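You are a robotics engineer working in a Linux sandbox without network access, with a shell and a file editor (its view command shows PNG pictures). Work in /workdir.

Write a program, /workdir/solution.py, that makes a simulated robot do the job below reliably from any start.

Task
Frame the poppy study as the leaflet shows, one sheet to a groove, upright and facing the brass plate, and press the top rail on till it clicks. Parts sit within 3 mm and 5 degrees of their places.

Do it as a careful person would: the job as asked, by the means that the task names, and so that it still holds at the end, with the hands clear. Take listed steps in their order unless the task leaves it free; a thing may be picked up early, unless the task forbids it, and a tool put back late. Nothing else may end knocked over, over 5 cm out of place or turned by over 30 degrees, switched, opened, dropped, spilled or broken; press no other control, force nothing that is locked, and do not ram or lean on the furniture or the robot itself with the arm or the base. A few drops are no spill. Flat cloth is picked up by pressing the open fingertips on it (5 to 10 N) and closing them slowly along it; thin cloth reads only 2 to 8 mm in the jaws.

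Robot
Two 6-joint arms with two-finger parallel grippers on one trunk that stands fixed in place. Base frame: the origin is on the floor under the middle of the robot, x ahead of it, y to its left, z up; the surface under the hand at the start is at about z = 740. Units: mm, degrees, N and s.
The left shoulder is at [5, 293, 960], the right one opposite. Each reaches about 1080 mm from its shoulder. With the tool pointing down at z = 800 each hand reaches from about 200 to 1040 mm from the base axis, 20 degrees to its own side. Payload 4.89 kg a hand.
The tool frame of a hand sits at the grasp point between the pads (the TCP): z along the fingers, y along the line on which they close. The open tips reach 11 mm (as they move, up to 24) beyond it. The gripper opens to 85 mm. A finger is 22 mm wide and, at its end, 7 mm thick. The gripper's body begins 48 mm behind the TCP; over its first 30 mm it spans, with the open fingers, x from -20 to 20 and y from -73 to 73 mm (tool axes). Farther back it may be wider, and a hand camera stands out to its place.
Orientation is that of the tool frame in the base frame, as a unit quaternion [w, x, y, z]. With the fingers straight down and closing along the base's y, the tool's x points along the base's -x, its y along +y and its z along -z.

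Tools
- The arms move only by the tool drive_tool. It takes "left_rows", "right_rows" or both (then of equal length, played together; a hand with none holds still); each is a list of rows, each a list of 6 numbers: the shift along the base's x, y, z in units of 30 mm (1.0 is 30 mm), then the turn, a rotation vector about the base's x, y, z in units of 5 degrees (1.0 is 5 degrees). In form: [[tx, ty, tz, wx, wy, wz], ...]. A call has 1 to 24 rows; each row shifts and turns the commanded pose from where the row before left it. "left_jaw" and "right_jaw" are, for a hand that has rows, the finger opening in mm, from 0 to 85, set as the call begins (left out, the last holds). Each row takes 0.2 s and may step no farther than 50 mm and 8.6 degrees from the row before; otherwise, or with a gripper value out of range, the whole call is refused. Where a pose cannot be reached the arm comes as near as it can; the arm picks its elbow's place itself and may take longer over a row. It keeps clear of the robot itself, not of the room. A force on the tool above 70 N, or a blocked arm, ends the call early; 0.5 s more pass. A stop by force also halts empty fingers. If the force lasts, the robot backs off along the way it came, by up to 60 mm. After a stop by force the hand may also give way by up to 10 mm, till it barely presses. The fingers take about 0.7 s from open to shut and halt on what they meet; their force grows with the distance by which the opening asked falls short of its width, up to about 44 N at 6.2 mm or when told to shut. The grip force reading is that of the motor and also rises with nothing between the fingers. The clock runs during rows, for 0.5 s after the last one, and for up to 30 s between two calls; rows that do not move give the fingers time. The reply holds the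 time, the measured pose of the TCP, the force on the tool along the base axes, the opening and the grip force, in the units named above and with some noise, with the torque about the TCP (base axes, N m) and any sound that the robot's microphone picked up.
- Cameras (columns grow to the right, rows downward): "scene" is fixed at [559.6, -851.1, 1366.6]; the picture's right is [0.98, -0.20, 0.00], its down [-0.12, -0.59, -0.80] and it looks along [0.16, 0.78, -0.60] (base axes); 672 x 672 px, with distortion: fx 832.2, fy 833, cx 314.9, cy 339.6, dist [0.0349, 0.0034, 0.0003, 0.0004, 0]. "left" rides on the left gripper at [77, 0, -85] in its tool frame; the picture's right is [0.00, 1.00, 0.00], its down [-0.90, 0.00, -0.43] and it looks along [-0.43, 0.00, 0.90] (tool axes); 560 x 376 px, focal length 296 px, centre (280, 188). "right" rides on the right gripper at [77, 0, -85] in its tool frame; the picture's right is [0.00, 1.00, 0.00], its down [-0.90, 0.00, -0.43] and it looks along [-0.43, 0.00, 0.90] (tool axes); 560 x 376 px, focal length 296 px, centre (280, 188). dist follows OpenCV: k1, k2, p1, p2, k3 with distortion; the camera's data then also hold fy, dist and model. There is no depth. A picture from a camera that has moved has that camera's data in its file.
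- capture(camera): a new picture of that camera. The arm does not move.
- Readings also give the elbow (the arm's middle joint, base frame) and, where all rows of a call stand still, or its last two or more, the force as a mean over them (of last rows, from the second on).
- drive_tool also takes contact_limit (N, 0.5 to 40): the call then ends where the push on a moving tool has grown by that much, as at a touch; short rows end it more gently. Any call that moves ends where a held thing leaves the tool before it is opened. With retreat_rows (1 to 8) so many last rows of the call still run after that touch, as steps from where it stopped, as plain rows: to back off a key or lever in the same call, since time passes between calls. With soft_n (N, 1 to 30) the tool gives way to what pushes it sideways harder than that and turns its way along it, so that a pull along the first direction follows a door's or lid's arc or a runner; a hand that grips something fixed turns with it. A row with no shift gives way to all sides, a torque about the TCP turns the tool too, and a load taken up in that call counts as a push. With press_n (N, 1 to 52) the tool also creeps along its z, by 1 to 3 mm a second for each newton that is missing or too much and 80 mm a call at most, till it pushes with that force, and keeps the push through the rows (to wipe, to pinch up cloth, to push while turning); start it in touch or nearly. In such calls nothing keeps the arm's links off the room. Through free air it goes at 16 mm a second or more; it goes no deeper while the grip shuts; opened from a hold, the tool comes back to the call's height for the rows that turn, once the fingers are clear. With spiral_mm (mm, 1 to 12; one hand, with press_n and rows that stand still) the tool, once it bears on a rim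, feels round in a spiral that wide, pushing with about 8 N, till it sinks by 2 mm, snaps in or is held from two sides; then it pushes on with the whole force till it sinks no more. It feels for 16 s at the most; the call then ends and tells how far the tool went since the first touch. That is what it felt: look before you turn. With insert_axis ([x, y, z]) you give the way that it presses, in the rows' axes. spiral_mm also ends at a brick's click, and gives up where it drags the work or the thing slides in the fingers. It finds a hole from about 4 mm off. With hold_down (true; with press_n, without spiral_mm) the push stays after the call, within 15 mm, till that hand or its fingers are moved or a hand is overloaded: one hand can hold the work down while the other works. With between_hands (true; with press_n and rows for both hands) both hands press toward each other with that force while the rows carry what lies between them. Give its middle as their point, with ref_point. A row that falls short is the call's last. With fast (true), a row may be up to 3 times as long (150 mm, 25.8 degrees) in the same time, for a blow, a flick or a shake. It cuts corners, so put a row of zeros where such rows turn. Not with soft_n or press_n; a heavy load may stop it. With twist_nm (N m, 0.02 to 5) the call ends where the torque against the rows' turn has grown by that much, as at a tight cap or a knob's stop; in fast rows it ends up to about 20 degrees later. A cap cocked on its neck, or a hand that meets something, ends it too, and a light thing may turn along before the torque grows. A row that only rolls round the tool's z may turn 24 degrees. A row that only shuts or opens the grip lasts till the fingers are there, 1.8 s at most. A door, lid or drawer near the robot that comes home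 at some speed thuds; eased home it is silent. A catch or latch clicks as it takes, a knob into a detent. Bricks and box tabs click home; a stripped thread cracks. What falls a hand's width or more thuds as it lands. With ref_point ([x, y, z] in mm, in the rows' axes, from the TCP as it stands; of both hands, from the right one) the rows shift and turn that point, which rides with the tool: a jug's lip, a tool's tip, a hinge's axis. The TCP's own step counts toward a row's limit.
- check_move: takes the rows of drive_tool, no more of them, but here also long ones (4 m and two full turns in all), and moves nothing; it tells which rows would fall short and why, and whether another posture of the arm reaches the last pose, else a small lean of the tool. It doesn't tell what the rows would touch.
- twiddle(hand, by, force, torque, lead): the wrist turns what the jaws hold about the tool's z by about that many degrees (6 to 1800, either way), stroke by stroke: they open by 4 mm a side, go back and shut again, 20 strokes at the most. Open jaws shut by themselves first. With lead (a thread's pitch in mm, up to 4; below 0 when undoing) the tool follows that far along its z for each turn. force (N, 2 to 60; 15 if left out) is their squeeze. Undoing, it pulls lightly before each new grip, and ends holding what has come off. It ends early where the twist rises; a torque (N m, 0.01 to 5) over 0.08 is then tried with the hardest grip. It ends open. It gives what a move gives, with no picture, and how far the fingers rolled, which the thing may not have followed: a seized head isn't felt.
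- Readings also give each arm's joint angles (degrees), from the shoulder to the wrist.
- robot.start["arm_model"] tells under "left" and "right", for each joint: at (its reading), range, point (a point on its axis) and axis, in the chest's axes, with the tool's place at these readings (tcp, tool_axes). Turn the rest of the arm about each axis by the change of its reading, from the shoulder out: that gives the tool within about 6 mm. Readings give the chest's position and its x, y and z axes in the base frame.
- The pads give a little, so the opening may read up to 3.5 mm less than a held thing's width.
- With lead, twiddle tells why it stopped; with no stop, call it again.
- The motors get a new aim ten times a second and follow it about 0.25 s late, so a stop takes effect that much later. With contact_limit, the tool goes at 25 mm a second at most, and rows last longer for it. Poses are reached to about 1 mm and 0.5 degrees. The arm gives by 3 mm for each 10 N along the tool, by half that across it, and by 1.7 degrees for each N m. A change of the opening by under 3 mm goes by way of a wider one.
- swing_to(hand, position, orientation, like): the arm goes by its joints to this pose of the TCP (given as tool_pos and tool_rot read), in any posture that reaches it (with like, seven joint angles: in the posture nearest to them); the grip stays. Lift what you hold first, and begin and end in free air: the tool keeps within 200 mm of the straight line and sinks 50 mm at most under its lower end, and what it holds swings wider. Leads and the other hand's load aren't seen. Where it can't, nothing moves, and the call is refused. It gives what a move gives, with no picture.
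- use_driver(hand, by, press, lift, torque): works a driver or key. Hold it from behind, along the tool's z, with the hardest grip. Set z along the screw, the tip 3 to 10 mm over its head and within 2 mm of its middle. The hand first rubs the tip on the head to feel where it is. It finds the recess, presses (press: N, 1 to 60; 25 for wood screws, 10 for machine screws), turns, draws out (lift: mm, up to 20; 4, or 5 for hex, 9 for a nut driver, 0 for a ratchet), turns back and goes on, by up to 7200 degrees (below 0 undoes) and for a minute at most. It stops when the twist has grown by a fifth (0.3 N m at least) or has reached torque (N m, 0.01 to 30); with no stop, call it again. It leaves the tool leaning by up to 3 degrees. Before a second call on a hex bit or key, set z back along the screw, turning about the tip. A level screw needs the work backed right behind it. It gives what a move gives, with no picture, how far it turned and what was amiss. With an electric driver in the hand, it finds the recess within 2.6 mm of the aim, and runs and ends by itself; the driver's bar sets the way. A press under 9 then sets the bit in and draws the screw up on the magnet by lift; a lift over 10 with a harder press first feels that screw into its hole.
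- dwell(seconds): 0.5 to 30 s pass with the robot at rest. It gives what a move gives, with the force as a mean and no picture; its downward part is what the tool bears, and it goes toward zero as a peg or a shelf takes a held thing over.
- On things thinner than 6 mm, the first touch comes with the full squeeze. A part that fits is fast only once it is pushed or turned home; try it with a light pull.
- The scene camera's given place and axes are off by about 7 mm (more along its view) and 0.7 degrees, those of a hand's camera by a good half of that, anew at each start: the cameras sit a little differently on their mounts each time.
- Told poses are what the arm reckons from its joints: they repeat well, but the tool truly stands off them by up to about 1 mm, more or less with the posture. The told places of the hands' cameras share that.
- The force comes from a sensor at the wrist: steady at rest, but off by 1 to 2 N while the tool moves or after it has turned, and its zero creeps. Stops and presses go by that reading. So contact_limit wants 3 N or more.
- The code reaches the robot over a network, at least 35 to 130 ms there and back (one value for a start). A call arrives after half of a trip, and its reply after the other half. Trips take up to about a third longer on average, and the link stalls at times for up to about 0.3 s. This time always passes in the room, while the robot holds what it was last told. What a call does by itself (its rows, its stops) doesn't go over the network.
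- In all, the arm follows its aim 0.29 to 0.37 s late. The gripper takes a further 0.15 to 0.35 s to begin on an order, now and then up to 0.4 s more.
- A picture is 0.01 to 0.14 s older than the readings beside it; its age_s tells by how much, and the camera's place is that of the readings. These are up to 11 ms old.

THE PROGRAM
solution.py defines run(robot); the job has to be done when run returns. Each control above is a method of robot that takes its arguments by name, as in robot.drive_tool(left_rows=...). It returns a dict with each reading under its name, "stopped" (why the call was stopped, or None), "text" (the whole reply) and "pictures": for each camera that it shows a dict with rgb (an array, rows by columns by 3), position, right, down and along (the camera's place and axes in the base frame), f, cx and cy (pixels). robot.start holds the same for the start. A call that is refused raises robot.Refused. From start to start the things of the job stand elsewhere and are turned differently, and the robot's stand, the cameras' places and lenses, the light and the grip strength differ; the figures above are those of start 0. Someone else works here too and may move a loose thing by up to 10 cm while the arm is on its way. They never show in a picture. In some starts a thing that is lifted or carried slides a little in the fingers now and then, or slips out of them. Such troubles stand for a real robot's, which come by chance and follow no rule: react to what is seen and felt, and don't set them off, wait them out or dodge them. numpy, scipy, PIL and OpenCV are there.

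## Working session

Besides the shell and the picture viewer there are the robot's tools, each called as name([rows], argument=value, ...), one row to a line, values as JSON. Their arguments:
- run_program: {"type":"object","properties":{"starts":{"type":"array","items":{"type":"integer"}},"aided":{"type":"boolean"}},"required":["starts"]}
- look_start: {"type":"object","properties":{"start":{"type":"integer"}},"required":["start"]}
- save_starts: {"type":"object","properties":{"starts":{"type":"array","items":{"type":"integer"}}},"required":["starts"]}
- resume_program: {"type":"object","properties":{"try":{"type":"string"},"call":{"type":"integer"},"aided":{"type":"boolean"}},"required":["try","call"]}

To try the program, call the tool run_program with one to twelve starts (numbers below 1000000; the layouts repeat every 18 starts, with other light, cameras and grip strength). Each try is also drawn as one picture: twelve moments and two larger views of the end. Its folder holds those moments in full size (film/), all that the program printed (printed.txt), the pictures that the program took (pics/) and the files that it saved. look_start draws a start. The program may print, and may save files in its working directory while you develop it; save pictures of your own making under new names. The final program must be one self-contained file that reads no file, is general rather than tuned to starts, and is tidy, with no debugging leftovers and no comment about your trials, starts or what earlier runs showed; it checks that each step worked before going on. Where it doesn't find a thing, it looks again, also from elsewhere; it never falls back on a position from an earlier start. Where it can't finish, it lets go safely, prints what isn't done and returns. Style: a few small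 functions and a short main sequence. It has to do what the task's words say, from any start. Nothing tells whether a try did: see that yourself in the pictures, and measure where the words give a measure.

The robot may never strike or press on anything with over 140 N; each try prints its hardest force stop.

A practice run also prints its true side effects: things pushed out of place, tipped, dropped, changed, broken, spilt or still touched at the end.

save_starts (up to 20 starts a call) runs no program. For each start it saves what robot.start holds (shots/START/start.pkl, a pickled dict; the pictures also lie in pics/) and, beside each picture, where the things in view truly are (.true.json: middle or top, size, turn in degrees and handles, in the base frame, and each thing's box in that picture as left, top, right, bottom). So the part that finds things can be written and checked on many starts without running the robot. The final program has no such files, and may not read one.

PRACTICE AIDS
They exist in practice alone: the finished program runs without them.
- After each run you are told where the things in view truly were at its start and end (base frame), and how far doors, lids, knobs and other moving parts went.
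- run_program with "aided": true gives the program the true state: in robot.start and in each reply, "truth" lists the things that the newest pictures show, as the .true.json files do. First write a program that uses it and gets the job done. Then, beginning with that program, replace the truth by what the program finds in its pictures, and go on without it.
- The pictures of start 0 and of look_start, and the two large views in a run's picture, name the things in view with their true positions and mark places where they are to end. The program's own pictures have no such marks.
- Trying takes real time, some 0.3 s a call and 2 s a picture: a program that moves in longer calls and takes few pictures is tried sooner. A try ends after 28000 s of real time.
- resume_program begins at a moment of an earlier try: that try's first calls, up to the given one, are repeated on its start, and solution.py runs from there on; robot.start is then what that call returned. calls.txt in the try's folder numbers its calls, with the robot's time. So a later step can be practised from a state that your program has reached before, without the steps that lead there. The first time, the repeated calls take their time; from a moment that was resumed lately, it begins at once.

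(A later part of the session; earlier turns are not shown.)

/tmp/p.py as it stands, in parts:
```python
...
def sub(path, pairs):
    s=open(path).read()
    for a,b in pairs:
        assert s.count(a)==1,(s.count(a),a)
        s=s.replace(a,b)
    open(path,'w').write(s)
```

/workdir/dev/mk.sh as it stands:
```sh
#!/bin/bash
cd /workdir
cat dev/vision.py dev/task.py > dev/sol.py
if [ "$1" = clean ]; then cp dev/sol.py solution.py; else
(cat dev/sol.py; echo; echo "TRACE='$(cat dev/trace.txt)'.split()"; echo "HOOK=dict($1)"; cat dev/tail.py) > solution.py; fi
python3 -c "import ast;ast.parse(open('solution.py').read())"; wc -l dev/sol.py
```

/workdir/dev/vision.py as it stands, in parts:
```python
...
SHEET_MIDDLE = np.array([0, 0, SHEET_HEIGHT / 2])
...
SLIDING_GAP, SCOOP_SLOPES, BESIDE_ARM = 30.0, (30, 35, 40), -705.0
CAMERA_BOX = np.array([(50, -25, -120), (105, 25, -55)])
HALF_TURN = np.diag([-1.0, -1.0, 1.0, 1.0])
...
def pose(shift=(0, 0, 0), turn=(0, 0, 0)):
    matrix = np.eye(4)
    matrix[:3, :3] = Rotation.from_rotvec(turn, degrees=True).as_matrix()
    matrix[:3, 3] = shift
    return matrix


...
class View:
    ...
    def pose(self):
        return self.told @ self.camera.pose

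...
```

```bash
cd /workdir; sed -n 400,760p dev/task.py
```

```text
    if score > GOOD:
        sheet.pose = stand @ pose(((inverse(stand) @ sheet.pose)[0, 3], 0, 0))
        hand.move(raised(sheet.pose @ grip, GRIP_DEPTH + 8), step=20)
        if not hand.reach(sheet.pose @ grip):
            raise Missed
        if hand.grasp(sheet):
            return True
        hand.release()
    sheet.pose = last_seen
    find_board(bench)
    if score > SURE or misfit(board.pose @ sheet.stand, stand) > 6:
        raise Missed
    return False


def find_propped(bench, sheet):
    """Take the first pictures again; tell whether the sheet now stands propped against something."""
    def apart(place):
        return is_clear(place @ pose(SHEET_MIDDLE), [box(1, 1, 1)], scene, 6)

    scene, last_seen = bench.scene(sheet), sheet.pose
    views = [bench.look(bench.hand, before.grippers[0][0], jaw=85) for before in bench.first_views]
    guesses = search_sheet(views, list(map(new_edges, views, bench.first_views)), last_seen[:2, 3])
    if best_fit(views, scene, sheet, guesses, PROPPED, apart, (4,)) < SURE:
        sheet.pose = last_seen
        return False
    return abs(sheet.pose[2, 1]) < 0.8


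def pluck(bench, sheet, seat):
    """Take a propped sheet by its upper long edge, as deep and as centrally as there is room."""
    hand = bench.hand
    if sheet.pose[2, 2] < 0:
        sheet.pose = sheet.pose @ about(SHEET_MIDDLE, (0, 180, 0))
    grip = sheet_grip(sheet.pose, bench.frame.pose @ seat)
    for along, rise, opening, turn in product((0, -25, 25, -45, 45), (0, 9, 17), (38, 18), EITHER_WAY):
        tool = sheet.pose @ pose((along, 0, rise)) @ grip @ turn
        way = [at_height(tool, CARRY_Z + 35), straightened(tool, CARRY_Z + 35)]
        if (tool[2, 2] < -0.5 and is_clear(tool, [*gripper_boxes(opening), CAMERA_BOX], bench.scene(sheet))
                and hand.can_visit(way[0], tool @ pose((0, 0, -45)), tool, *way)):
            take(bench, sheet, tool, opening)
            for place in way:
                hand.move(place, step=20)
            return
    raise Failure(f"there is no room to grip the fallen {sheet.name}")


def find_lying(bench, sheet):
    """Find the sheet where it lies: on the table, on the board, or across a stand."""
    lies = [pose((0, 0, z), (90 + slope, 0, 0)) @ pose(-SHEET_MIDDLE)
            for z, slope in ((-6, 0), (10, -14), (10, 14), (22, 0), (38, -19), (38, 19))]
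    find_from_above(bench, sheet, (150, SHEET_HEIGHT), 10, None, FALLEN, lies)


def find_table_edge(bench, y):
    """A pose on the table's front edge at this y, with its own y axis pointing inward."""
    edge, x = make_table_edge(), bench.board.pose[0, 3]
    views = [bench.look(bench.hand, aimed((x - before, y, TABLE_Z), 400, tilt=8)) for before in (130, 110, 75)]
    guesses = [pose((x - before, y, TABLE_Z), (0, 0, yaw))
               for before in range(135, 280, 15) for yaw in (-94, -90, -86)]
    if best_fit(views, bench.scene(), edge, guesses, ACROSS) < SURE:
        raise Failure("the table's edge is not to be seen")
    return edge.pose


def way_to_edge(bench, sheet, edge):
    """A lying sheet's next shift, if any: past the board's end, over the edge, beside the arm."""
    board, middle = bench.board.pose, carry(sheet.pose, SHEET_MIDDLE)
    side = np.sign(carry(inverse(board), middle)[0])
    room = (side * bounds(inverse(board) @ sheet.pose, sheet.boxes)[0, :, 0]).min() - 300
    back = carry(inverse(edge), middle)[1]
    if room < -6:
        return board[:3, 0] * side * (18 - room)
    if back > 26:
        return board[:3, :3] @ (0.04 * side, -1, 0) * (back - 20)
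    if BESIDE_ARM < middle[1] < board[1, 3]:
        return edge[:3, 0] * (middle[1] - BESIDE_ARM + 15)
    return None


def sliding_spots(sheet, shift):
    """Spots to slide a sheet by, best with one finger behind its trailing edge, and the fingers' line."""
    way = max(np.vstack([np.eye(3), -np.eye(3)]), key=lambda axis: shift @ sheet.pose[:3, :3] @ axis)
    half = np.abs(way) @ np.ptp(sheet.boxes[0], axis=0) / 2
    return [SHEET_MIDDLE + along * way + across * np.cross(way, (0, 1, 0))
            for along in (10 - half, 0, half - 10) for across in (0, -20, 20)], sheet.pose[:3, :3] @ way


def bring_to_edge(bench, sheet, edge):
    """Slide the lying sheet, with either hand, till a part of it overhangs the table."""
    for _ in range(2 * TRIES):
        if (shift := way_to_edge(bench, sheet, edge)) is None:
            return
        if not any(slide(bench, hand, sheet, shift * share, *sliding_spots(sheet, shift))
                   for share in (1, 0.5) for hand in (bench.hand, bench.watcher)):
            break
        find_lying(bench, sheet)
    raise Failure(f"the fallen {sheet.name} cannot be slid to the table's edge")


def leaning(place, angle):
    """A lying sheet's pose when its top edge has been raised by this angle about its foot."""
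    return place @ pose(turn=(-angle * np.sign(place[2, 1]), 0, 0))


def scoop(bench, sheet, grip):
    """Raise the overhanging top edge on the lower finger, grip it, and lift the sheet upright."""
    hand = bench.hand
    for slope, turn in product(SCOOP_SLOPES, EITHER_WAY):
        tilted = leaning(sheet.pose, slope)
        on_pad = carry(tilted, (0, -20 * np.sign(sheet.pose[2, 1]), SHEET_HEIGHT))
        under = pose(carry(sheet.pose, (0, 0, SHEET_HEIGHT)) - on_pad) @ tilted @ grip @ turn
        start = pose(35 * sheet.pose[:3, 2]) @ under
        lifted = raised(tilted @ grip @ turn, 100)
        upright = pose((*(sheet.pose - lifted)[:2, 3], 0)) @ straightened(lifted, CARRY_Z)
        if hand.can_visit(at_height(start, CLEAR_Z), start, under, lifted, upright):
            break
    else:
        raise Failure(f"the fallen {sheet.name} is out of reach")
    hand.travel(start, jaw=52)
    sheet.pose = tilted
    if not (hand.reach(under) and hand.reach(tilted @ grip @ turn) and hand.grasp(sheet)):
        raise Missed
    hand.move(lifted, step=20)
    hand.move(upright, step=20)


def pick_lying(bench, sheet, seat):
    """Slide a lying sheet to the table's edge and take it up there."""
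    find_lying(bench, sheet)
    edge = find_table_edge(bench, np.clip(sheet.pose[1, 3], -700, -80))
    bring_to_edge(bench, sheet, edge)
    if abs(sheet.pose[:3, 2] @ edge[:3, 1]) < 0.75:
        raise Failure(f"the fallen {sheet.name} lies crosswise")
    if sheet.pose[:3, 2] @ edge[:3, 1] > 0:
        sheet.pose = sheet.pose @ about(SHEET_MIDDLE, (0, 180, 0))
    scoop(bench, sheet, pose((0, 0, -6)) @ sheet_grip(bench.frame.pose @ seat))


def turn_over(bench, sheet):
    """Lay the held sheet down like a page, with its free edge toward the table's edge."""
    hand = bench.hand
    bench.watcher.park()
    edge = find_table_edge(bench, min(BESIDE_ARM - 15, bench.board.pose[1, 3] - 395))
    for turn in EITHER_WAY:
        tool = edge @ pose((0, 28, 0), (-50, 0, 0)) @ turn @ inverse(hand.hold)
        if hand.can_visit(at_height(tool, CARRY_Z), tool, tool @ pose((0, 0, -50))):
            hand.travel(raised(tool, 25))
            if not hand.reach(raised(tool, -12), force=3):
                hand.release()
                hand.move(hand.pose @ pose((0, 0, -50)), step=4)
                return hand.move(straightened(tool, CLEAR_Z))
    raise Failure(f"the {sheet.name} cannot be turned the right way up")


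def sky_shown(bench, study):
    """Show the held study to the left camera: how much bluer its upper part looks than its lower."""
    hand = bench.hand
    hand.travel(at_height(pose((*WORK_AREA, 0), (0, 0, -90)) @ inverse(hand.hold), CARRY_Z))
    view = bench.look(bench.watcher, aimed((*WORK_AREA, 940), 330, -25, 55))
    upper, lower = (colour_of([view], study, grid(range(-60, 61, 5), (0,), (z - 6, z, z + 6)), [])
                    for z in (92, 18))
    return np.log(upper[2] / upper[1] * lower[1] / lower[2])


def pick_fallen(bench, sheet, seat):
    """Take up a fallen sheet. Only the study has a face, whose back is plain, and a right way up."""
    (pluck if find_propped(bench, sheet) else pick_lying)(bench, sheet, seat)
    if sheet is bench.study:
        if abs(sky := sky_shown(bench, sheet)) < SKY:
            bench.hand.hold = bench.hand.hold @ HALF_TURN
            sky = sky_shown(bench, sheet)
        if sky < SKY:
            turn_over(bench, sheet)
            raise Missed


def lower_sheet(bench, sheet, seat, first):
    """Slide the held sheet down its groove as far as the fingers can go; tell whether it went."""
    hand, frame = bench.hand, bench.frame
    for nudge in NUDGES:
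        line_up(bench, sheet, seat @ pose((0, nudge, 0)), POST_TOP + 4)
        if hand.reach(raised(hand.pose, -16), step=3, force=4):
            break
    else:
        raise Failure(f"the {sheet.name} does not enter its groove")
    seated = frame.pose @ seat @ inverse(hand.hold)
    tips_clear = frame.pose[2, 3] + POST_TOP + tip_reach(0) + 1
    hand.reach(at_height(hand.pose, seated[2, 3] if first else tips_clear), force=8)
    if height_in(frame, sheet) > GROOVE_FLOOR + GRIP_DEPTH + 8:
        return False
    return support([bench.look(hand)], frame, bench.scene()) > FAIR


def feel_seated(bench, sheet, seat):
    """Tap the sheet's top edge with shut fingers to check that it is right down."""
    hand = bench.hand
    level = (bench.frame.pose @ seat)[2, 3] + SHEET_HEIGHT + tip_reach(0)
    hand.move(at_height(hand.pose, level + GRIP_DEPTH + 15))
    hand.drive([STILL] * 3, jaw=0)
    for force in (4, 10):
        hand.reach(at_height(hand.pose, level - 4), force=force)
        if hand.pose[2, 3] < level + 2.5:
            return
    raise Failure(f"the {sheet.name} sticks out of its groove")


def frame_sheet(bench, sheet, groove):
    hand, frame, seat = bench.hand, bench.frame, pose((0, groove, GROOVE_FLOOR))
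    for _ in range(TRIES):
        try:
            if not hand.part:
                if not pick_from_stand(bench, sheet, seat):
                    pick_fallen(bench, sheet, seat)
                hand.move(at_height(hand.pose, CARRY_Z), step=20)
            if lower_sheet(bench, sheet, seat, first=groove == GROOVES[0]):
                break
            find_frame(bench)
        except Missed:
            hand.release()
    else:
        raise Failure(f"the {sheet.name} does not go into its groove")
    hand.release()
    sheet.pose = None
    if not sheet.clear:
        frame.boxes = np.vstack([frame.boxes, sheet.boxes + seat[:3, 3]])
    feel_seated(bench, sheet, seat)


# ---------------------------------------------------------------- top rail

def plan_rail_grip(bench, place, span=60):
    """The deepest, most central grip across the rail that has room, and the opening for it."""
    options = product((62, 54), range(-span, span + 1, 5), np.arange(1.5, 10), (0, 180))
    for opening, along, height, heading in sorted(
            options, key=lambda o: abs(o[1]) / 8 + o[2] - o[0] / 8):
        tool = place @ downward((along, 0, height + tip_reach(44)), heading)
        solids = [*gripper_boxes(opening), *gripper_boxes(44)[:2], CAMERA_BOX]
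        if abs(yaw_of(tool)) < 115 and is_clear(tool, solids, bench.scene(bench.rail)):
            return tool, opening
    return None


def make_room(bench):
    """Draw the rail the shortest free way to where the hand has room on both its sides."""
    rail, others = bench.rail, bench.scene(bench.rail)
    body, hand_room = [box(97, 21, (5, RAIL_HEIGHT))], [box(20, 48, (5, 70)), box(40, 85, (70, 160))]
    for shift in sorted(grid(range(-80, 81, 10), range(-80, 81, 10), (0,)), key=np.linalg.norm):
        way = [pose(shift * share) @ rail.pose for share in np.linspace(0.2, 1, 5)]
        if (is_clear(way[-1], hand_room, others) and all(is_clear(p, body, others, 0) for p in way)
                and slide(bench, bench.hand, rail, shift, [(0, 0, RAIL_HEIGHT)], rail.pose[:3, 0])):
            return
    raise Failure("there is no room for the fingers beside the top rail")


def lift_rail(bench):
    """Lift the rail away from the table's edge, on as low a slant toward the frame as has room."""
    hand, rail = bench.hand, bench.rail
    solids = [*gripper_boxes(rail.width), CAMERA_BOX, *bounds(hand.hold, rail.boxes)]
    for share in (0.6, 0.45, 0.3, 0):
        shift = np.r_[(bench.frame.pose - rail.pose)[:2, 3] * share, 170]
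        if all(is_clear(pose(shift * k) @ hand.pose, solids, bench.scene(rail), 8)
               for k in np.linspace(0.08, 1, 13)):
            break
    hand.move(pose(shift) @ hand.pose, step=20)


def pick_rail(bench):
    hand, rail = bench.hand, bench.rail
    find_frame(bench)
    lies = [pose(turn=(roll, 0, 0)) for roll in (0, -12, 12)]
    find_from_above(bench, rail, (196, 44), RAIL_HEIGHT - 2, 0.23, LYING, lies)
    middle, heading = carry(rail.pose, (0, 0, RAIL_HEIGHT)), (yaw_of(rail.pose) + 90) % 180 - 90
    views = [bench.look(hand, aimed(middle, 270, heading / 2, 30), jaw=62),
             bench.look(hand, downward((*middle[:2], BOARD_Z + PEG_TOP + 35), heading))]
    fit(views, bench.scene(), {bench.board: NEARLY}, 4)
    guesses = [rail.pose @ about((0, 0, RAIL_HEIGHT), (roll, 0, 0)) for roll in (0, -6, 6)]
    if best_fit(views, bench.scene(), rail, guesses, LYING) < GOOD:
        raise Missed
    if not (plan := plan_rail_grip(bench, rail.pose)):
        make_room(bench)
        raise Missed
    take(bench, rail, *plan)
    lift_rail(bench)


def rail_seat(bench):
    """The rail's place on the posts, whichever way round is nearer for the wrist."""
    seat = pose((0, 0, POST_TOP))
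    return min(seat, seat @ HALF_TURN,
               key=lambda s: abs(yaw_of(bench.frame.pose @ s @ inverse(bench.hand.hold))))


def press_rail(bench):
    """Set the held rail on the pegs and press; tell whether it has clicked or holds a light pull."""
    def on_pegs():
        return height_in(bench.frame, bench.rail) < POST_TOP + 2.5

    hand = bench.hand
    line_up(bench, bench.rail, rail_seat(bench), PEG_TOP + 4)
    hand.heard, own_weight = "", hand.load
    hand.reach(raised(hand.pose, -17), step=3, force=6)
    if not on_pegs():
        hand.drive([STILL] * 3, press_n=10, spiral_mm=4)
    for force in (10, 18, 28):
        if on_pegs() and "snap" not in hand.heard:
            hand.drive([STILL] * 6, press_n=force)
    if "snap" not in hand.heard:
        pressed = hand.pose
        hand.move(raised(pressed, 16), step=3)
        if hand.load < own_weight + 3:
            return False
        hand.reach(pressed, step=3, force=12)
        hand.drive([STILL] * 6, press_n=18)
    return True


def fit_rail(bench):
    hand, rail, frame = bench.hand, bench.rail, bench.frame
    for _ in range(TRIES):
        try:
            if not hand.part:
                pick_rail(bench)
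            if press_rail(bench):
                break
            find_frame(bench)
        except Missed:
            hand.release()
    else:
        raise Failure("the top rail does not click on")
    seat = rail_seat(bench)
    hand.release()
    hand.move(at_height(hand.pose, CARRY_Z))
    rail.pose = frame.pose @ seat
    views = [bench.look(bench.watcher), bench.look(hand)]
    fit(views, bench.scene(), {frame: NEARLY, rail: LYING}, 6)
    if misfit(rail.pose, frame.pose @ seat) > 2.5:
        raise Failure("the top rail does not sit flush on the posts")


def run(robot):
    bench = Bench(robot)
    left = [part.name for part in (*bench.sheets, bench.rail)]
    try:
        survey(bench)
        for sheet, groove in zip(bench.sheets, GROOVES):
            frame_sheet(bench, sheet, groove)
            left.remove(sheet.name)
        fit_rail(bench)
        print("The study is framed and the top rail has clicked on.")
    except (Failure, robot.Refused) as problem:
        print(f"Stopped: {problem}. Not fitted: {', '.join(left)}.")
    for last_step in (bench.hand.withdraw, bench.watcher.park):
        try:
            last_step()
        except (Failure, Missed, robot.Refused):
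            print("A hand could not be withdrawn.")
```

```bash
cd /workdir; cat dev/tail.py; cat dev/fin.py; cat dev/g.py
```

```text
# ======== DEBUG TAIL ========
import pickle, builtins, time, traceback
np.set_printoptions(precision=2, suppress=True, linewidth=200)
_LOG = open('log.txt', 'w'); _TR = {}; _V = []; _B = []; _D = [0]
def _log(*a): builtins.print(' ' * _D[0] + ' '.join(str(x) for x in a), file=_LOG, flush=True)
def _show(t):
    if t.pose is None: return t.name + ' None'
    y = yaw_of(t.pose)
    if abs(t.pose[2, 1]) > .6: return f'{t.name} mid{carry(t.pose, (0, 0, 55))} x{t.pose[:3, 0]} top{t.pose[:3, 2]}'
    return f'{t.name} mid{carry(t.pose, (0, 0, t.boxes[:, 1, 2].max() / 2))} yaw {y:.2f} tilt{twist(pose(turn=(0, 0, -y)) @ t.pose)[3:5]}'
def _upd(r):
    for t in r.get('truth') or []:
        if 'size' in t:
            v = (t['centre'], t['yaw'], t['tilt'], t['foot_top_z'])
            if _TR.get(t['name']) != v: _log('      *', t['name'], v)
            _TR[t['name']] = v
class _Robot:
    def __init__(s, r): s.r = r; s.start = r.start; s.Refused = r.Refused; s.n = 0; _upd(r.start)
    def __getattr__(s, k): return getattr(s.r, k)
    def capture(s, **k):
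        r = s.r.capture(**k); s.n += 1; s.pic = r['pictures'][k['camera']]; _upd(r); return r
    def check_move(s, **k):
        r = s.r.check_move(**k); s.n += 1; _log('check', r['text'][:150]); return r
    def drive_tool(s, **k):
        l = s.r.drive_tool(**k); s.n += 1
        for h in ('left', 'right'):
            if h + '_rows' not in k: continue
            T = np.eye(4); T[:3, :3] = Rotation.from_quat(np.roll(l[h + '_tool_rot'], -1)).as_matrix()
            extra = [x for x in l['text'].split('\n') if not x.startswith(('left', 'right', 'chest', 'time', 'stopped'))]
            _log(f'#{s.n}', l['time_s'], h[0], l[h + '_tool_pos'], round(yaw_of(T), 1), 'F', l[h + '_wrist_force'], 'gap', l[h + '_finger_gap'], l[h + '_finger_force'],
                 {a: b for a, b in k.items() if 'rows' not in a} or '', ('STOP ' + l['stopped'].split(':', 1)[-1][:45]) if l['stopped'] else '', extra or '')
        _upd(l); return l
_look = Bench.look
def _look2(self, hand, tool=None, jaw=None):
    v = _look(self, hand, tool, jaw); v.n = len(_V); _log('view', v.n, hand.side)
    if not _B: _B.append(self)
    _V.append(dict(pic=self.robot.pic, hand=hand.side, grippers=v.grippers, truth=dict(_TR), view=v, cam=hand.camera.pose, poses={t.name: t.pose for t in self.scene()}))
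    return v
Bench.look = _look2
def _wrap(name, after=None):
    f = globals()[name]
    def g(*a, **k):
        names = [x.name for x in a if isinstance(x, Thing)]
        if not after: _log('==', name, *names); _D[0] += 1
        try:
            r = f(*a, **k)
        except Exception as e:
            _log('!!', name, repr(e)); raise
        finally:
            if not after: _D[0] -= 1
        if after: after(r, *a, **k)
        elif isinstance(r, (bool, np.bool_)): _log('->', name, r)
        return r
    globals()[name] = g
_Q = [0]
_bf = best_fit
def best_fit(views, scene, thing, guesses, *a, **k):
    _Q[0] += 1; r = _bf(views, scene, thing, guesses, *a, **k); _Q[0] -= 1
    _log('best_fit', [v.n for v in views], len(guesses), f'{r:.2f}', _show(thing)); return r
_cal = calibrate
def calibrate(view, scene, things):
    _Q[0] += 1; _cal(view, scene, things); _Q[0] -= 1
def _afit(r, views, scene, doubts, *a, **k):
    if _Q[0]: return
    _Q[0] += 1
    for i in doubts:
        _log('fit', [v.n for v in views], *((_show(i), np.array([support([v], i, scene) for v in views])) if isinstance(i, Thing) else ('cam', twist(i.pose))))
    _Q[0] -= 1
    for v in views: _V[v.n].update(cam=v.camera.pose, poses={t.name: t.pose for t in scene})
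_wrap('fit', _afit)
_wrap('support', lambda r, v, t, s: _Q[0] or _log('support', [x.n for x in v], t.name, f'{r:.2f}'))
_wrap('misfit', lambda r, p, q: r > 20 or _log('misfit', f'{r:.2f}', twist(inverse(q) @ p)))
_wrap('colour_of', lambda r, v, t, *a: _log('colour', t.name, r))
_wrap('sky_shown', lambda r, v, t: _log('sky', f'{r:.2f}'))
for _n in TRACE:
    if _n in globals(): _wrap(_n)
# HOOK: topple a sheet on purpose to practise picking it up
_pfs = pick_from_stand; _done = set()
def pick_from_stand(bench, sheet, seat):
    ok = _pfs(bench, sheet, seat); hand = bench.hand
    way = HOOK.get(sheet.name.split()[0])
    if ok and way and sheet.name not in _done:
        _done.add(sheet.name); _log('HOOK topple', sheet.name, way)
        base = sheet.pose @ pose((0, 7 * way, 19.5))
        hand.move(raised(hand.pose, 24), step=8)
        hand.move(raised(base @ pose(turn=(-8 * way, 0, 0)) @ inverse(hand.hold), 3), step=8)
        hand.part = None
        hand.drive([STILL] * 2 + [[0, 0, 1.2, 0, 0, 0]] * 3 + [STILL] * 3, jaw=60)
        raise Missed
    return ok
_pr = press_rail
def press_rail(bench):
    if HOOK.get('railmiss') and 'rail' not in _done:
        _done.add('rail'); return False
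    return _pr(bench)
_lu = line_up
def line_up(bench, part, seat, gate):
    _lu(bench, part, seat, gate)
    if HOOK.get('railoff') and part is bench.rail and 'off' not in _done:
        _done.add('off'); a = time.time() * 1000 % 6.283; d = HOOK['railoff'] * np.array([np.cos(a), np.sin(a), 0]); _log('HOOK off', d)
        bench.hand.move(pose(d) @ bench.hand.pose)
    if HOOK.get('sheetoff') and part is not bench.rail and part.name + 'off' not in _done:
        _done.add(part.name + 'off'); a = time.time() * 1000 % 6.283; d = HOOK['sheetoff'] * np.array([np.cos(a), np.sin(a), 0]); _log('HOOK off', d)
        bench.hand.move(pose(d) @ bench.hand.pose)
_ls = lower_sheet
def lower_sheet(bench, sheet, seat, first):
    if HOOK.get('drop') and 'drop' not in _done:
        rng = np.random.default_rng(int(bench.robot.start['pictures']['scene']['rgb'].sum()) + HOOK['drop'])
        k, share = rng.choice(HOOK.get('which', (0, 1, 2, 3))), rng.uniform(HOOK.get('lo', -0.35), 0.9)
        if sheet is bench.sheets[k]:
            _done.add('drop'); hand = bench.hand; _log('HOOK drop', sheet.name, round(share, 2))
            goal = bench.frame.pose @ at_height(seat, PEG_TOP + 30) @ inverse(hand.hold)
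            rows = rows_between(hand.pose, goal, 8); n = int(max(share, 0) * len(rows))
            if share < 0: hand.move(raised(hand.pose, share * 350))
            if n: hand.drive(rows[:n] + [STILL])
            hand.part = None
            rest = rows_between(hand.pose, goal, 24)[:3] if share >= 0 else [[0, 0, .66, 0, 0, 0]] * 3
            hand.drive(rest + [STILL] * 5, jaw=14)
            if HOOK.get('shots'):
                bench.watcher.park(); _log('SHOTS', [v.n for v in bench.first_views], len(_V), sheet.name)
                for v in bench.first_views: bench.look(hand, v.grippers[0][0], jaw=85)
                raise Failure('SHOTS')
            raise Missed
    return _ls(bench, sheet, seat, first)
_fs = frame_sheet
def frame_sheet(bench, sheet, groove):
    _fs(bench, sheet, groove)
    if HOOK.get('short') and 'drop' in _done: raise Failure('RECOVERED')
if HOOK.get('deaf'):
    Hand.heard = property(lambda s: '', lambda s, v: None)
_run = run
def run(robot):
    try: _run(_Robot(robot))
    finally:
        _log('cpu', time.process_time())
        pickle.dump([{k: x for k, x in v.items() if k != 'view'} for v in _V], open('views.pkl', 'wb'))
"""Judge aided runs by the last truth in their logs: python3 dev/fin.py 036"""
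import sys,glob,re,ast,numpy as np
for pat in sys.argv[1:]:
  for f in sorted(glob.glob(f'/workdir/runs/{pat}_*/log.txt'),key=lambda f:(f.split('/')[-2][:3],int(f.split('start')[-1].split('/')[0]))):
    t=open(f).read(); T={}
    for m in re.finditer(r'\* ([a-z ]+) (\(.*\))',t): T[m[1]]=ast.literal_eval(m[2])
    F=T['box frame']; a=np.radians(F[1]); out=[]
    for n in ('backing board','poppy study','window mount','glass pane','top rail'):
        d=np.subtract(T[n][0],F[0]); v=-np.sin(a)*d[0]+np.cos(a)*d[1]; u=np.cos(a)*d[0]+np.sin(a)*d[1]
        out.append(f"{n[:2]} {u:4.1f} {v:5.1f} z{T[n][0][2]:.0f} y{(T[n][1]-F[1]+90)%360-90:.0f} t{T[n][2]}")
    ev=[k+str(t.count(s)) for k,s in (('missed','Missed()'),('fallen','== pick_fallen'),('relower','-> lower_sheet False'),('bump',"'contact_limit': 4} STOP"),('moved','-> measure False'),('room','== make_room'),('spiral','spiral_mm'),('repress','-> press_rail False'),('reboard','Failure')) if s in t]
    ev=[e if e[:4]!='bump' else 'bump'+str(int(e[4:])-t.count('== feel_seated')) for e in ev]; ev=[e for e in ev if e!='bump0']
    print(f.split('/')[-2],' | '.join(out),*ev)
import sys, pickle, importlib.util
sys.path.insert(0,'/workdir/dev')
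import numpy as np, cv2
np.set_printoptions(precision=2, suppress=True, linewidth=200)
exec(open('/workdir/dev/vision.py').read()+open('/workdir/dev/task.py').read())
def views_of(run):
    D=pickle.load(open(f'/workdir/runs/{run}/views.pkl','rb')); V=[]
    for d in D:
        c=Camera(); c.pose=d['cam']; v=View(d['pic'],c,d['grippers']); v.d=d; V.append(v)
    return V
def things_of(v):
    T=dict((t.name,t) for t in [make_board(),make_leaflet_zone(),make_frame(),make_rail(),make_sheet("backing board", 4), make_sheet("poppy study", 4),make_sheet("window mount", 3), make_sheet("glass pane", 3, clear=True)])
    for n,p in v.d['poses'].items(): T[n].pose=p
    return T
def show(t):
    y=yaw_of(t.pose)
    if abs(t.pose[2, 1]) > .6: return f'{t.name} mid{carry(t.pose, (0, 0, 55))} x{t.pose[:3, 0]} top{t.pose[:3, 2]}'
    return f'{t.name} mid{carry(t.pose, (0, 0, t.boxes[:, 1, 2].max() / 2))} yaw {y:.2f} tilt{twist(pose(turn=(0, 0, -y)) @ t.pose)[3:5]}'
def draw(views, things, name='a', k=1.0, cols=2):
    ims=[]
    for v in views:
        im=cv2.resize(v.d['pic']['rgb'],None,fx=k,fy=k,interpolation=cv2.INTER_CUBIC).copy()
        for t in things:
            if t.pose is None: continue
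            w=carry(t.pose,t.points); s=v.shows(w,[x for x in things if x.pose is not None])
            for p in v.pixels(w[s]): cv2.circle(im,(int(round((p[0]+.5)*k-.5)),int(round((p[1]+.5)*k-.5))),0,(255,0,255),-1)
        ims.append(im)
    while len(ims)%cols and len(ims)>cols: ims.append(np.zeros_like(ims[0]))
    im=np.vstack([np.hstack(ims[i:i+cols]) for i in range(0,len(ims),cols)])
    cv2.imwrite(f'/workdir/v/{name}.png',im[...,::-1])
```

```bash
cd /workdir; dev/mk.sh "poppy=1,backing=-1"
```

```text
1233 dev/sol.py
```

run_program(starts=[1,5,6,9], aided=true)

```text
start 1: the program ran to its end; ended at 158 s after 97 calls; force stops 0; side effects: none; picture: runs/048_start1/film.png
truly, at the start (base frame, mm): box frame middle [724.0, -197.0, 822.0], turned -85.0 degrees; glass pane middle [620.0, -1.0, 803.0], turned -85.0 degrees; window mount middle [772.0, -398.0, 803.0], turned -85.0 degrees; poppy study middle [659.0, -409.0, 803.0], turned -85.0 degrees; backing board middle [730.0, 10.0, 803.0], turned -85.0 degrees; top rail middle [541.0, -205.0, 755.0], turned 92.0 degrees
truly, at the end (base frame, mm): box frame middle [724.0, -197.0, 822.0], turned -85.0 degrees; glass pane middle [614.0, -1.0, 803.0], turned -85.0 degrees; window mount middle [772.0, -398.0, 803.0], turned -85.0 degrees; poppy study middle [659.0, -409.0, 803.0], turned -85.0 degrees; backing board middle [670.0, 85.0, 760.0], turned -85.0 degrees; top rail middle [541.0, -205.0, 755.0], turned 92.0 degrees; framing board middle [684.0, -200.0, 753.0], turned -85.0 degrees; yellow painting shirt middle [672.0, 435.0, 764.0], its own corners (two of the hem, then the upper outer ends) [[647.0, 462.0, 741.0], [634.0, 414.0, 742.0], [696.0, 344.0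, 741.0], [577.0, 513.0, 743.0]], the middle of its top edge [674.0, 476.0, 741.0], 25% lying open
Stopped: the backing board is not to be seen. Not fitted: backing board, poppy study, window mount, glass pane, top rail.

start 5: the program ran to its end; ended at 698 s after 364 calls; force stops 0; side effects: none; picture: runs/048_start5/film.png
truly, at the start (base frame, mm): box frame middle [704.0, -253.0, 822.0], turned 165.0 degrees; glass pane middle [647.0, -3.0, 803.0], turned -91.0 degrees; window mount middle [750.0, -415.0, 803.0], turned -91.0 degrees; poppy study middle [637.0, -413.0, 803.0], turned -91.0 degrees; backing board middle [757.0, -5.0, 803.0], turned -91.0 degrees; top rail middle [607.0, -45.0, 757.0], turned 88.0 degrees; framing board middle [687.0, -209.0, 753.0], turned -91.0 degrees
truly, at the end (base frame, mm): box frame middle [704.0, -253.0, 822.0], turned 165.0 degrees; glass pane middle [708.0, -241.0, 830.0], turned 165.0 degrees; window mount middle [705.0, -250.0, 830.0], turned 165.0 degrees; poppy study middle [703.0, -258.0, 830.0], turned 165.0 degrees; backing board middle [700.0, -267.0, 830.0], turned 165.0 degrees; top rail middle [704.0, -253.0, 896.0], turned 165.0 degrees; framing board middle [687.0, -209.0, 753.0], turned -91.0 degrees; frame leaflet middle [983.0, -293.0, 873.0], turned -87.0 degrees; yellow painting shirt middle [671.0, 435.0, 764.0], its own corners (two of the hem, then the upper outer ends) [[647.0, 462.0, 741.0], [634.0, 414.0, 742.0], [696.0, 344.0, 741.0], [576.0, 513.0, 743.0]], the middle of its top edge [674.0, 476.0, 741.0], 25% lying open
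The study is framed and the top rail has clicked on.

start 6: the program ran to its end; ended at 166 s after 99 calls; force stops 0; side effects: none; picture: runs/048_start6/film.png
truly, at the start (base frame, mm): box frame middle [721.0, -234.0, 822.0], turned -88.0 degrees; glass pane middle [629.0, -32.0, 803.0], turned -88.0 degrees; window mount middle [756.0, -438.0, 803.0], turned -88.0 degrees; poppy study middle [642.0, -442.0, 803.0], turned -88.0 degrees; backing board middle [739.0, -29.0, 803.0], turned -88.0 degrees; top rail middle [552.0, -164.0, 757.0], turned -102.0 degrees; framing board middle [681.0, -236.0, 753.0], turned -88.0 degrees
truly, at the end (base frame, mm): box frame middle [721.0, -234.0, 822.0], turned -88.0 degrees; glass pane middle [625.0, -32.0, 803.0], turned -88.0 degrees; window mount middle [756.0, -438.0, 803.0], turned -88.0 degrees; poppy study middle [642.0, -442.0, 803.0], turned -88.0 degrees; backing board middle [684.0, 48.0, 761.0], turned -88.0 degrees; top rail middle [552.0, -164.0, 757.0], turned -102.0 degrees; framing board middle [681.0, -236.0, 753.0], turned -88.0 degrees
Stopped: the backing board is not to be seen. Not fitted: backing board, poppy study, window mount, glass pane, top rail.

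start 9: the program ran to its end; ended at 808 s after 424 calls; force stops 0; side effects: none; picture: runs/048_start9/film.png
truly, at the start (base frame, mm): box frame middle [797.0, -268.0, 822.0], turned 90.0 degrees; glass pane middle [648.0, -51.0, 803.0], turned -90.0 degrees; window mount middle [763.0, -461.0, 803.0], turned -90.0 degrees; poppy study middle [649.0, -461.0, 803.0], turned -90.0 degrees; backing board middle [758.0, -51.0, 803.0], turned -90.0 degrees; top rail middle [579.0, -196.0, 757.0], turned 100.0 degrees; framing board middle [693.0, -256.0, 753.0], turned -90.0 degrees
truly, at the end (base frame, mm): box frame middle [797.0, -268.0, 822.0], turned 90.0 degrees; backing board middle [783.0, -267.0, 830.0], turned 90.0 degrees; top rail middle [797.0, -268.0, 896.0], turned -90.0 degrees; frame leaflet middle [989.0, -252.0, 873.0], turned -89.0 degrees; framing board middle [693.0, -256.0, 753.0], turned -90.0 degrees
The study is framed and the top rail has clicked on.
```

```bash
cd /workdir; python3 dev/fin.py 048; grep -v '^ *#' runs/048_start1/log.txt | cut -c1-200 | tail -90
```

```text
048_start1 ba -285.6 -29.2 z760 y0 t90 | po 205.5 -83.2 z803 y0 t0 | wi 204.4  30.3 z803 y0 t4 | gl -204.8 -92.5 z803 y0 t7 | to -8.0 -183.0 z755 y177 t12 fallen1 reboard3
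048_start5 ba  0.2  14.6 z830 y0 t0 | po -0.3   5.1 z830 y0 t0 | wi -0.2  -3.2 z830 y0 t0 | gl -0.8 -12.6 z830 y0 t0 | to  0.0  -0.0 z896 y0 t0 missed1 fallen2 spiral1
048_start6 ba -283.1 -27.1 z761 y0 t90 | po 205.1 -86.2 z803 y0 t0 | wi 205.1  27.9 z803 y0 t4 | gl -205.2 -88.9 z803 y0 t5 | to -75.9 -166.5 z757 y-14 t0 fallen1 reboard3
048_start9 ba  1.0  14.0 z830 y0 t0 | po  1.0   4.0 z830 y0 t0 | wi  0.0  -4.0 z830 y0 t0 | gl  1.0 -14.0 z830 y0 t0 | to  0.0   0.0 z896 y180 t0 missed1 fallen3
  colour framing board [195.38 168.77 132.94]
  best_fit [4, 5] 15 0.99 sheet mid[620.2   -1.63 801.69] yaw -84.76 tilt[-0.69 -0.08]
  colour sheet [170.29 155.92 111.58]
  best_fit [4, 5] 15 0.97 sheet mid[ 658.72 -409.5   802.09] yaw -84.49 tilt[-0.2   0.04]
  colour sheet [101.1  127.48 162.34]
  best_fit [4, 5] 15 0.78 sheet mid[730.76   9.46 801.92] yaw -84.88 tilt[0.24 0.02]
  colour sheet [47.51 46.59 46.61]
  best_fit [4, 5] 15 0.99 sheet mid[ 771.96 -398.67  802.12] yaw -84.67 tilt[-3.86 -0.03]
  colour sheet [160.46 156.13 141.58]
== frame_sheet backing board
 == pick_from_stand backing board
  view 8 right
  view 9 right
  fit [8, 9] framing board mid[ 683.9  -201.22  755.92] yaw -84.67 tilt[-0. -0.] [0.43 0.79]
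  best_fit [8, 9] 15 1.00 backing board mid[730.     9.35 802.17] yaw -84.65 tilt[ 0.24 -0.  ]
        * backing board ([729.0, 10.0, 803.0], -85.0, 0, [748.0, 858.0])
 -> pick_from_stand True
 HOOK topple backing board -1
       * backing board ([729.0, 10.0, 827.0], -85.0, 0, [772.0, 882.0])
       * backing board ([714.0, 8.0, 825.0], -85.0, 8, [770.0, 880.0])
       * glass pane ([614.0, -1.0, 803.0], -85.0, 7, [748.0, 858.0])
       * backing board ([676.0, 4.0, 768.0], -85.0, 90, [766.0, 770.0])
 == pick_from_stand backing board
  view 10 right
  view 11 right
  fit [10, 11] framing board mid[ 683.97 -201.16  755.88] yaw -84.63 tilt[-0. -0.] [0.2  0.69]
  best_fit [10, 11] 15 0.37 backing board mid[721.39   6.85 801.36] yaw -84.20 tilt[8.37 0.34]
  == find_board
   view 12 right
   view 13 right
   best_fit [12, 13] 26 0.69 framing board mid[ 684.02 -201.04  755.85] yaw -84.61 tilt[-0. -0.]
  misfit 0.15 [-0.14 -0.02 -0.02  0.    0.    0.02]
 -> pick_from_stand False
 == pick_fallen backing board
  == find_propped backing board
   view 14 right
   view 15 right
   view 16 right
   view 17 right
   best_fit [14, 15, 16, 17] 30 0.49 backing board mid[679.43  38.59 826.37] yaw 5.64 tilt[32.17 63.63]
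  -> find_propped False
  == find_lying backing board
   view 18 right
   view 19 right
   best_fit [18, 19] 78 0.91 backing board mid[675.97   3.58 765.77] x[ 0.09 -1.    0.  ] top[-1.   -0.09 -0.  ]
  == find_table_edge
   view 20 right
   view 21 right
   view 22 right
   best_fit [20, 21, 22] 30 0.87 table's edge mid[497.31 -80.   740.  ] yaw -90.01 tilt[-0.  0.]
  == slide backing board
   check right hand would fall short: row 3, 4, 5, 6 (row 3: joint 6 at its end (1 is at the shoulder); short by 14.0 mm and 22.0 degrees; another posture of t
   check right hand would fall short: row 4 (row 4: joint 3 at its end (1 is at the shoulder); short by 162.0 mm and 0.0 degrees; no clear posture reaches the 
   check right hand would fall short: row 3, 4, 5, 6 (row 3: joint 6 at its end (1 is at the shoulder); short by 14.0 mm and 20.0 degrees; no clear posture rea
   check right hand would fall short: row 4 (row 4: joint 3 at its end (1 is at the shoulder); short by 82.0 mm and 0.0 degrees; no clear posture reaches the l
   check right hand would fall short: row 3, 4, 5, 6 (row 3: joint 6 at its end (1 is at the shoulder); short by 13.0 mm and 21.0 degrees; no clear posture rea
   check right hand would fall short: row 3, 4, 5, 6 (row 3: joint 6 at its end (1 is at the shoulder); short by 15.0 mm and 22.0 degrees; another posture of t
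   check right hand would fall short: row 3, 4 (row 3: joint 3 at its end (1 is at the shoulder); short by 24.0 mm and 0.0 degrees; no clear posture reaches th
   check right hand would fall short: row 3, 4, 5, 6 (row 3: joint 6 at its end (1 is at the shoulder); short by 15.0 mm and 20.0 degrees; no clear posture rea
   check right hand would fall short: row 3, 4, 5, 6 (row 3: joint 6 at its end (1 is at the shoulder); short by 24.0 mm and 26.0 degrees; no clear posture rea
   check right hand would fall short: row 3, 4 (row 3: joint 3 at its end (1 is at the shoulder); short by 60.0 mm and 0.0 degrees; no clear posture reaches th
   check right hand would fall short: row 3, 4, 5, 6 (row 3: joint 6 at its end (1 is at the shoulder); short by 23.0 mm and 24.0 degrees; no clear posture rea
   check right hand would fall short: row 3, 4 (row 3: joint 3 at its end (1 is at the shoulder); short by 33.0 mm and 0.0 degrees; no clear posture reaches th
   check right hand would fall short: row 3, 4, 5, 6 (row 3: joint 6 at its end (1 is at the shoulder); short by 23.0 mm and 25.0 degrees; no clear posture rea
   check right hand would fall short: row 3, 4, 5, 6 (row 3: joint 6 at its end (1 is at the shoulder); short by 25.0 mm and 26.0 degrees; no clear posture rea
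   check right hand would fall short: row 3, 4 (row 3: joint 3 at its end (1 is at the shoulder); short by 89.0 mm and 0.0 degrees; no clear posture reaches th
   check right hand would fall short: row 3, 4, 5, 6 (row 3: joint 3, 6 at its end (1 is at the shoulder); short by 25.0 mm and 24.0 degrees; no clear posture 
  -> slide False
  == slide backing board
   check every row is in reach
         * backing board ([675.0, 4.0, 768.0], -85.0, 90, [766.0, 770.0])
         * backing board ([669.0, 81.0, 761.0], -85.0, 90, [740.0, 782.0])
         * backing board ([670.0, 85.0, 760.0], -85.0, 90, [740.0, 781.0])
  -> slide True
  == find_lying backing board
   view 23 right
   view 24 right
   best_fit [23, 24] 78 0.70 backing board mid[670.65  78.78 761.33] x[ 0.11 -0.98  0.16] top[-0.99 -0.1   0.05]
   view 25 right
   best_fit [24, 25] 78 0.82 backing board mid[670.31  84.62 757.45] x[ 0.09 -0.97  0.23] top[-1.   -0.09  0.01]
   view 26 right
   best_fit [25, 26] 78 0.67 backing board mid[712.01 -39.34 770.  ] x[-0.99 -0.11  0.02] top[-0.11  0.99  0.06]
   view 27 right
   best_fit [26, 27] 78 0.67 backing board mid[669.51  79.16 759.98] x[ 0.09 -0.98  0.15] top[-1.   -0.1  -0.02]
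   view 28 right
   best_fit [27, 28] 78 0.81 backing board mid[669.37  84.09 758.68] x[ 0.09 -0.97  0.23] top[-1.   -0.1  -0.02]
   !! find_lying Failure('the backing board is not to be seen')
  !! pick_fallen Failure('the backing board is not to be seen')
 !! frame_sheet Failure('the backing board is not to be seen')
cpu 32.414387679
```

View /workdir/runs/048_start1/film.png

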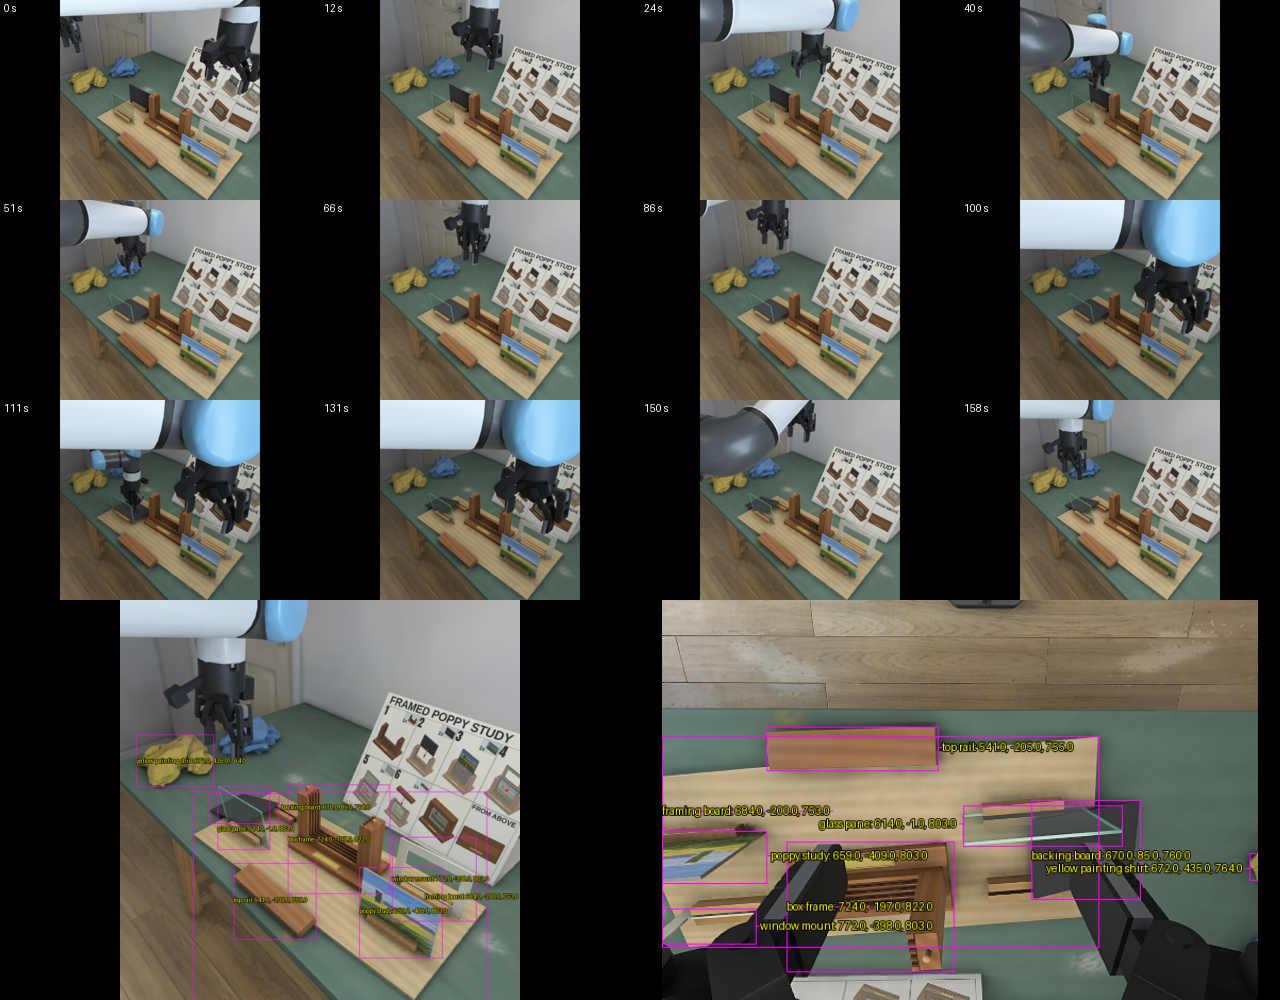

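```bash
cd /workdir; cat /tmp/p.py; cat > /tmp/e1.py <<'E'
import sys; sys.path.insert(0,'/tmp')
from p import sub
sub('/workdir/dev/task.py',[('''    lies = [pose((0, 0, z), (90 + slope, 0, 0)) @ pose(-SHEET_MIDDLE)
            for z, slope in ((-6, 0), (10, -14), (10, 14), (22, 0), (38, -19), (38, 19))]
''','''    lies = [pose((0, 0, z), (roll, pitch, 0)) @ pose(turn=(90, 0, 0)) @ pose(-SHEET_MIDDLE)
            for z, roll, pitch in LIES]
''')])
sub('/workdir/dev/vision.py',[('''CAMERA_BOX = np''','''# How a fallen sheet may lie: its middle's height over the board, its slopes across and along.
LIES = [(-6, 0, 0), (22, 0, 0), (10, -14, 0), (10, 14, 0), (38, -19, 0), (38, 19, 0), (12, 0, -15), (12, 0, 15)]
CAMERA_BOX = np''')])
E
python3 /tmp/e1.py; dev/mk.sh "poppy=1,backing=-1"; grep -v '^ *#' runs/047_start10/log.txt | cut -c1-170 | tail -45;  grep -v '^ *#' runs/047_start8/log.txt | grep -v check | cut -c1-170 | tail -60
```

```text
import re
def sub(path, pairs):
    s=open(path).read()
    for a,b in pairs:
        assert s.count(a)==1,(s.count(a),a)
        s=s.replace(a,b)
    open(path,'w').write(s)
1235 dev/sol.py
  view 15 right
  view 16 right
  fit [15, 16] framing board mid[ 678.59 -331.47  755.76] yaw -87.19 tilt[-0. -0.] [0.8  0.76]
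  best_fit [15, 16] 15 1.00 poppy study mid[ 643.5  -538.17  802.57] yaw -87.21 tilt[0.2  0.05]
        * poppy study ([644.0, -538.0, 803.0], -87.0, 0, [748.0, 858.0])
 -> pick_from_stand True
       * poppy study ([644.0, -538.0, 985.0], -87.0, 0, [930.0, 1040.0])
 HOOK drop poppy study 0.82
       * poppy study ([706.0, -375.0, 983.0], -87.0, 0, [927.0, 1038.0])
       * poppy study ([706.0, -340.0, 900.0], -86.0, 41, [809.0, 991.0])
 == pick_from_stand poppy study
  view 17 right
  view 18 right
  fit [17, 18] framing board mid[ 678.88 -331.49  755.79] yaw -87.27 tilt[-0. -0.] [0.84 0.79]
  best_fit [17, 18] 15 0.39 poppy study mid[ 644.77 -557.79  802.45] yaw -86.41 tilt[-0.24  0.09]
  == find_board
   view 19 right
   view 20 right
   best_fit [19, 20] 26 0.91 framing board mid[ 678.74 -332.24  756.42] yaw -87.31 tilt[-0.  0.]
  misfit 1.00 [ 0.7  -0.34  0.61  0.    0.   -0.05]
 -> pick_from_stand False
 == pick_fallen poppy study
  == find_propped poppy study
   view 21 right
   view 22 right
   view 23 right
   view 24 right
   best_fit [21, 22, 23, 24] 30 0.75 poppy study mid[ 707.31 -341.52  899.62] yaw 94.16 tilt[ 2.13 40.31]
  -> find_propped False
  == find_lying poppy study
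   view 25 right
   view 26 right
   best_fit [25, 26] 78 0.62 poppy study mid[ 684.32 -548.36  762.49] x[ 0.05 -1.   -0.03] top[-1.   -0.05  0.  ]
   view 27 right
   best_fit [26, 27] 78 0.60 poppy study mid[ 680.89 -118.94  764.25] x[ 0.04 -1.    0.03] top[-1.   -0.04 -0.01]
   view 28 right
   best_fit [27, 28] 78 0.67 poppy study mid[ 744.5  -337.56  741.12] x[-1.   -0.05 -0.02] top[-0.05  1.    0.01]
   view 29 right
   best_fit [28, 29] 78 0.63 poppy study mid[ 701.69 -547.02  766.56] x[ 0.05 -1.   -0.07] top[-1.   -0.05 -0.02]
   view 30 right
   best_fit [29, 30] 78 0.64 poppy study mid[ 684.49 -547.24  763.13] x[ 0.05 -1.   -0.02] top[-1.   -0.05  0.01]
   !! find_lying Failure('the poppy study is not to be seen')
  !! pick_fallen Failure('the poppy study is not to be seen')
 !! frame_sheet Failure('the poppy study is not to be seen')
cpu 28.123232818
   view 49 right
   view 50 right
   best_fit [49, 50] 78 0.99 window mount mid[ 653.66 -363.26  776.49] x[-0.01  1.    0.  ] top[0.88 0.01 0.47]
  == slide window mount
  -> slide True
  == find_lying window mount
   view 51 right
   view 52 right
   best_fit [51, 52] 78 0.99 window mount mid[ 653.7  -363.02  776.45] x[-0.01  1.   -0.  ] top[0.89 0.01 0.46]
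  == slide window mount
  -> slide True
  == find_lying window mount
   view 53 right
   view 54 right
   best_fit [53, 54] 78 0.98 window mount mid[ 653.49 -363.03  776.84] x[-0.01  1.   -0.  ] top[0.89 0.01 0.46]
  == slide window mount
  -> slide True
  == find_lying window mount
   view 55 right
   view 56 right
   best_fit [55, 56] 78 0.99 window mount mid[ 653.56 -362.95  776.56] x[-0.01  1.    0.  ] top[0.89 0.01 0.46]
  == slide window mount
  -> slide True
  == find_lying window mount
   view 57 right
   view 58 right
   best_fit [57, 58] 78 0.99 window mount mid[ 653.79 -362.98  776.3 ] x[-0.01  1.   -0.  ] top[0.89 0.01 0.46]
  == slide window mount
  -> slide True
  == find_lying window mount
   view 59 right
   view 60 right
   best_fit [59, 60] 78 0.99 window mount mid[ 653.72 -363.15  776.13] x[-0.01  1.    0.  ] top[0.89 0.01 0.46]
  == slide window mount
  -> slide True
  == find_lying window mount
   view 61 right
   view 62 right
   best_fit [61, 62] 78 0.99 window mount mid[ 653.52 -363.23  776.12] x[-0.01  1.    0.  ] top[0.89 0.01 0.46]
  == slide window mount
  -> slide True
  == find_lying window mount
   view 63 right
   view 64 right
   best_fit [63, 64] 78 0.99 window mount mid[ 653.77 -363.12  776.44] x[-0.01  1.    0.01] top[0.89 0.01 0.46]
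  == slide window mount
  -> slide True
  == find_lying window mount
   view 65 right
   view 66 right
   best_fit [65, 66] 78 0.99 window mount mid[ 653.53 -363.13  776.65] x[-0.01  1.    0.  ] top[0.89 0.01 0.47]
  == slide window mount
  -> slide True
  == find_lying window mount
   view 67 right
   view 68 right
   best_fit [67, 68] 78 0.99 window mount mid[ 653.48 -363.04  776.53] x[-0.01  1.   -0.  ] top[0.89 0.01 0.46]
  !! pick_fallen Failure("the fallen window mount cannot be slid to the table's edge")
 !! frame_sheet Failure("the fallen window mount cannot be slid to the table's edge")
cpu 61.758148951
```

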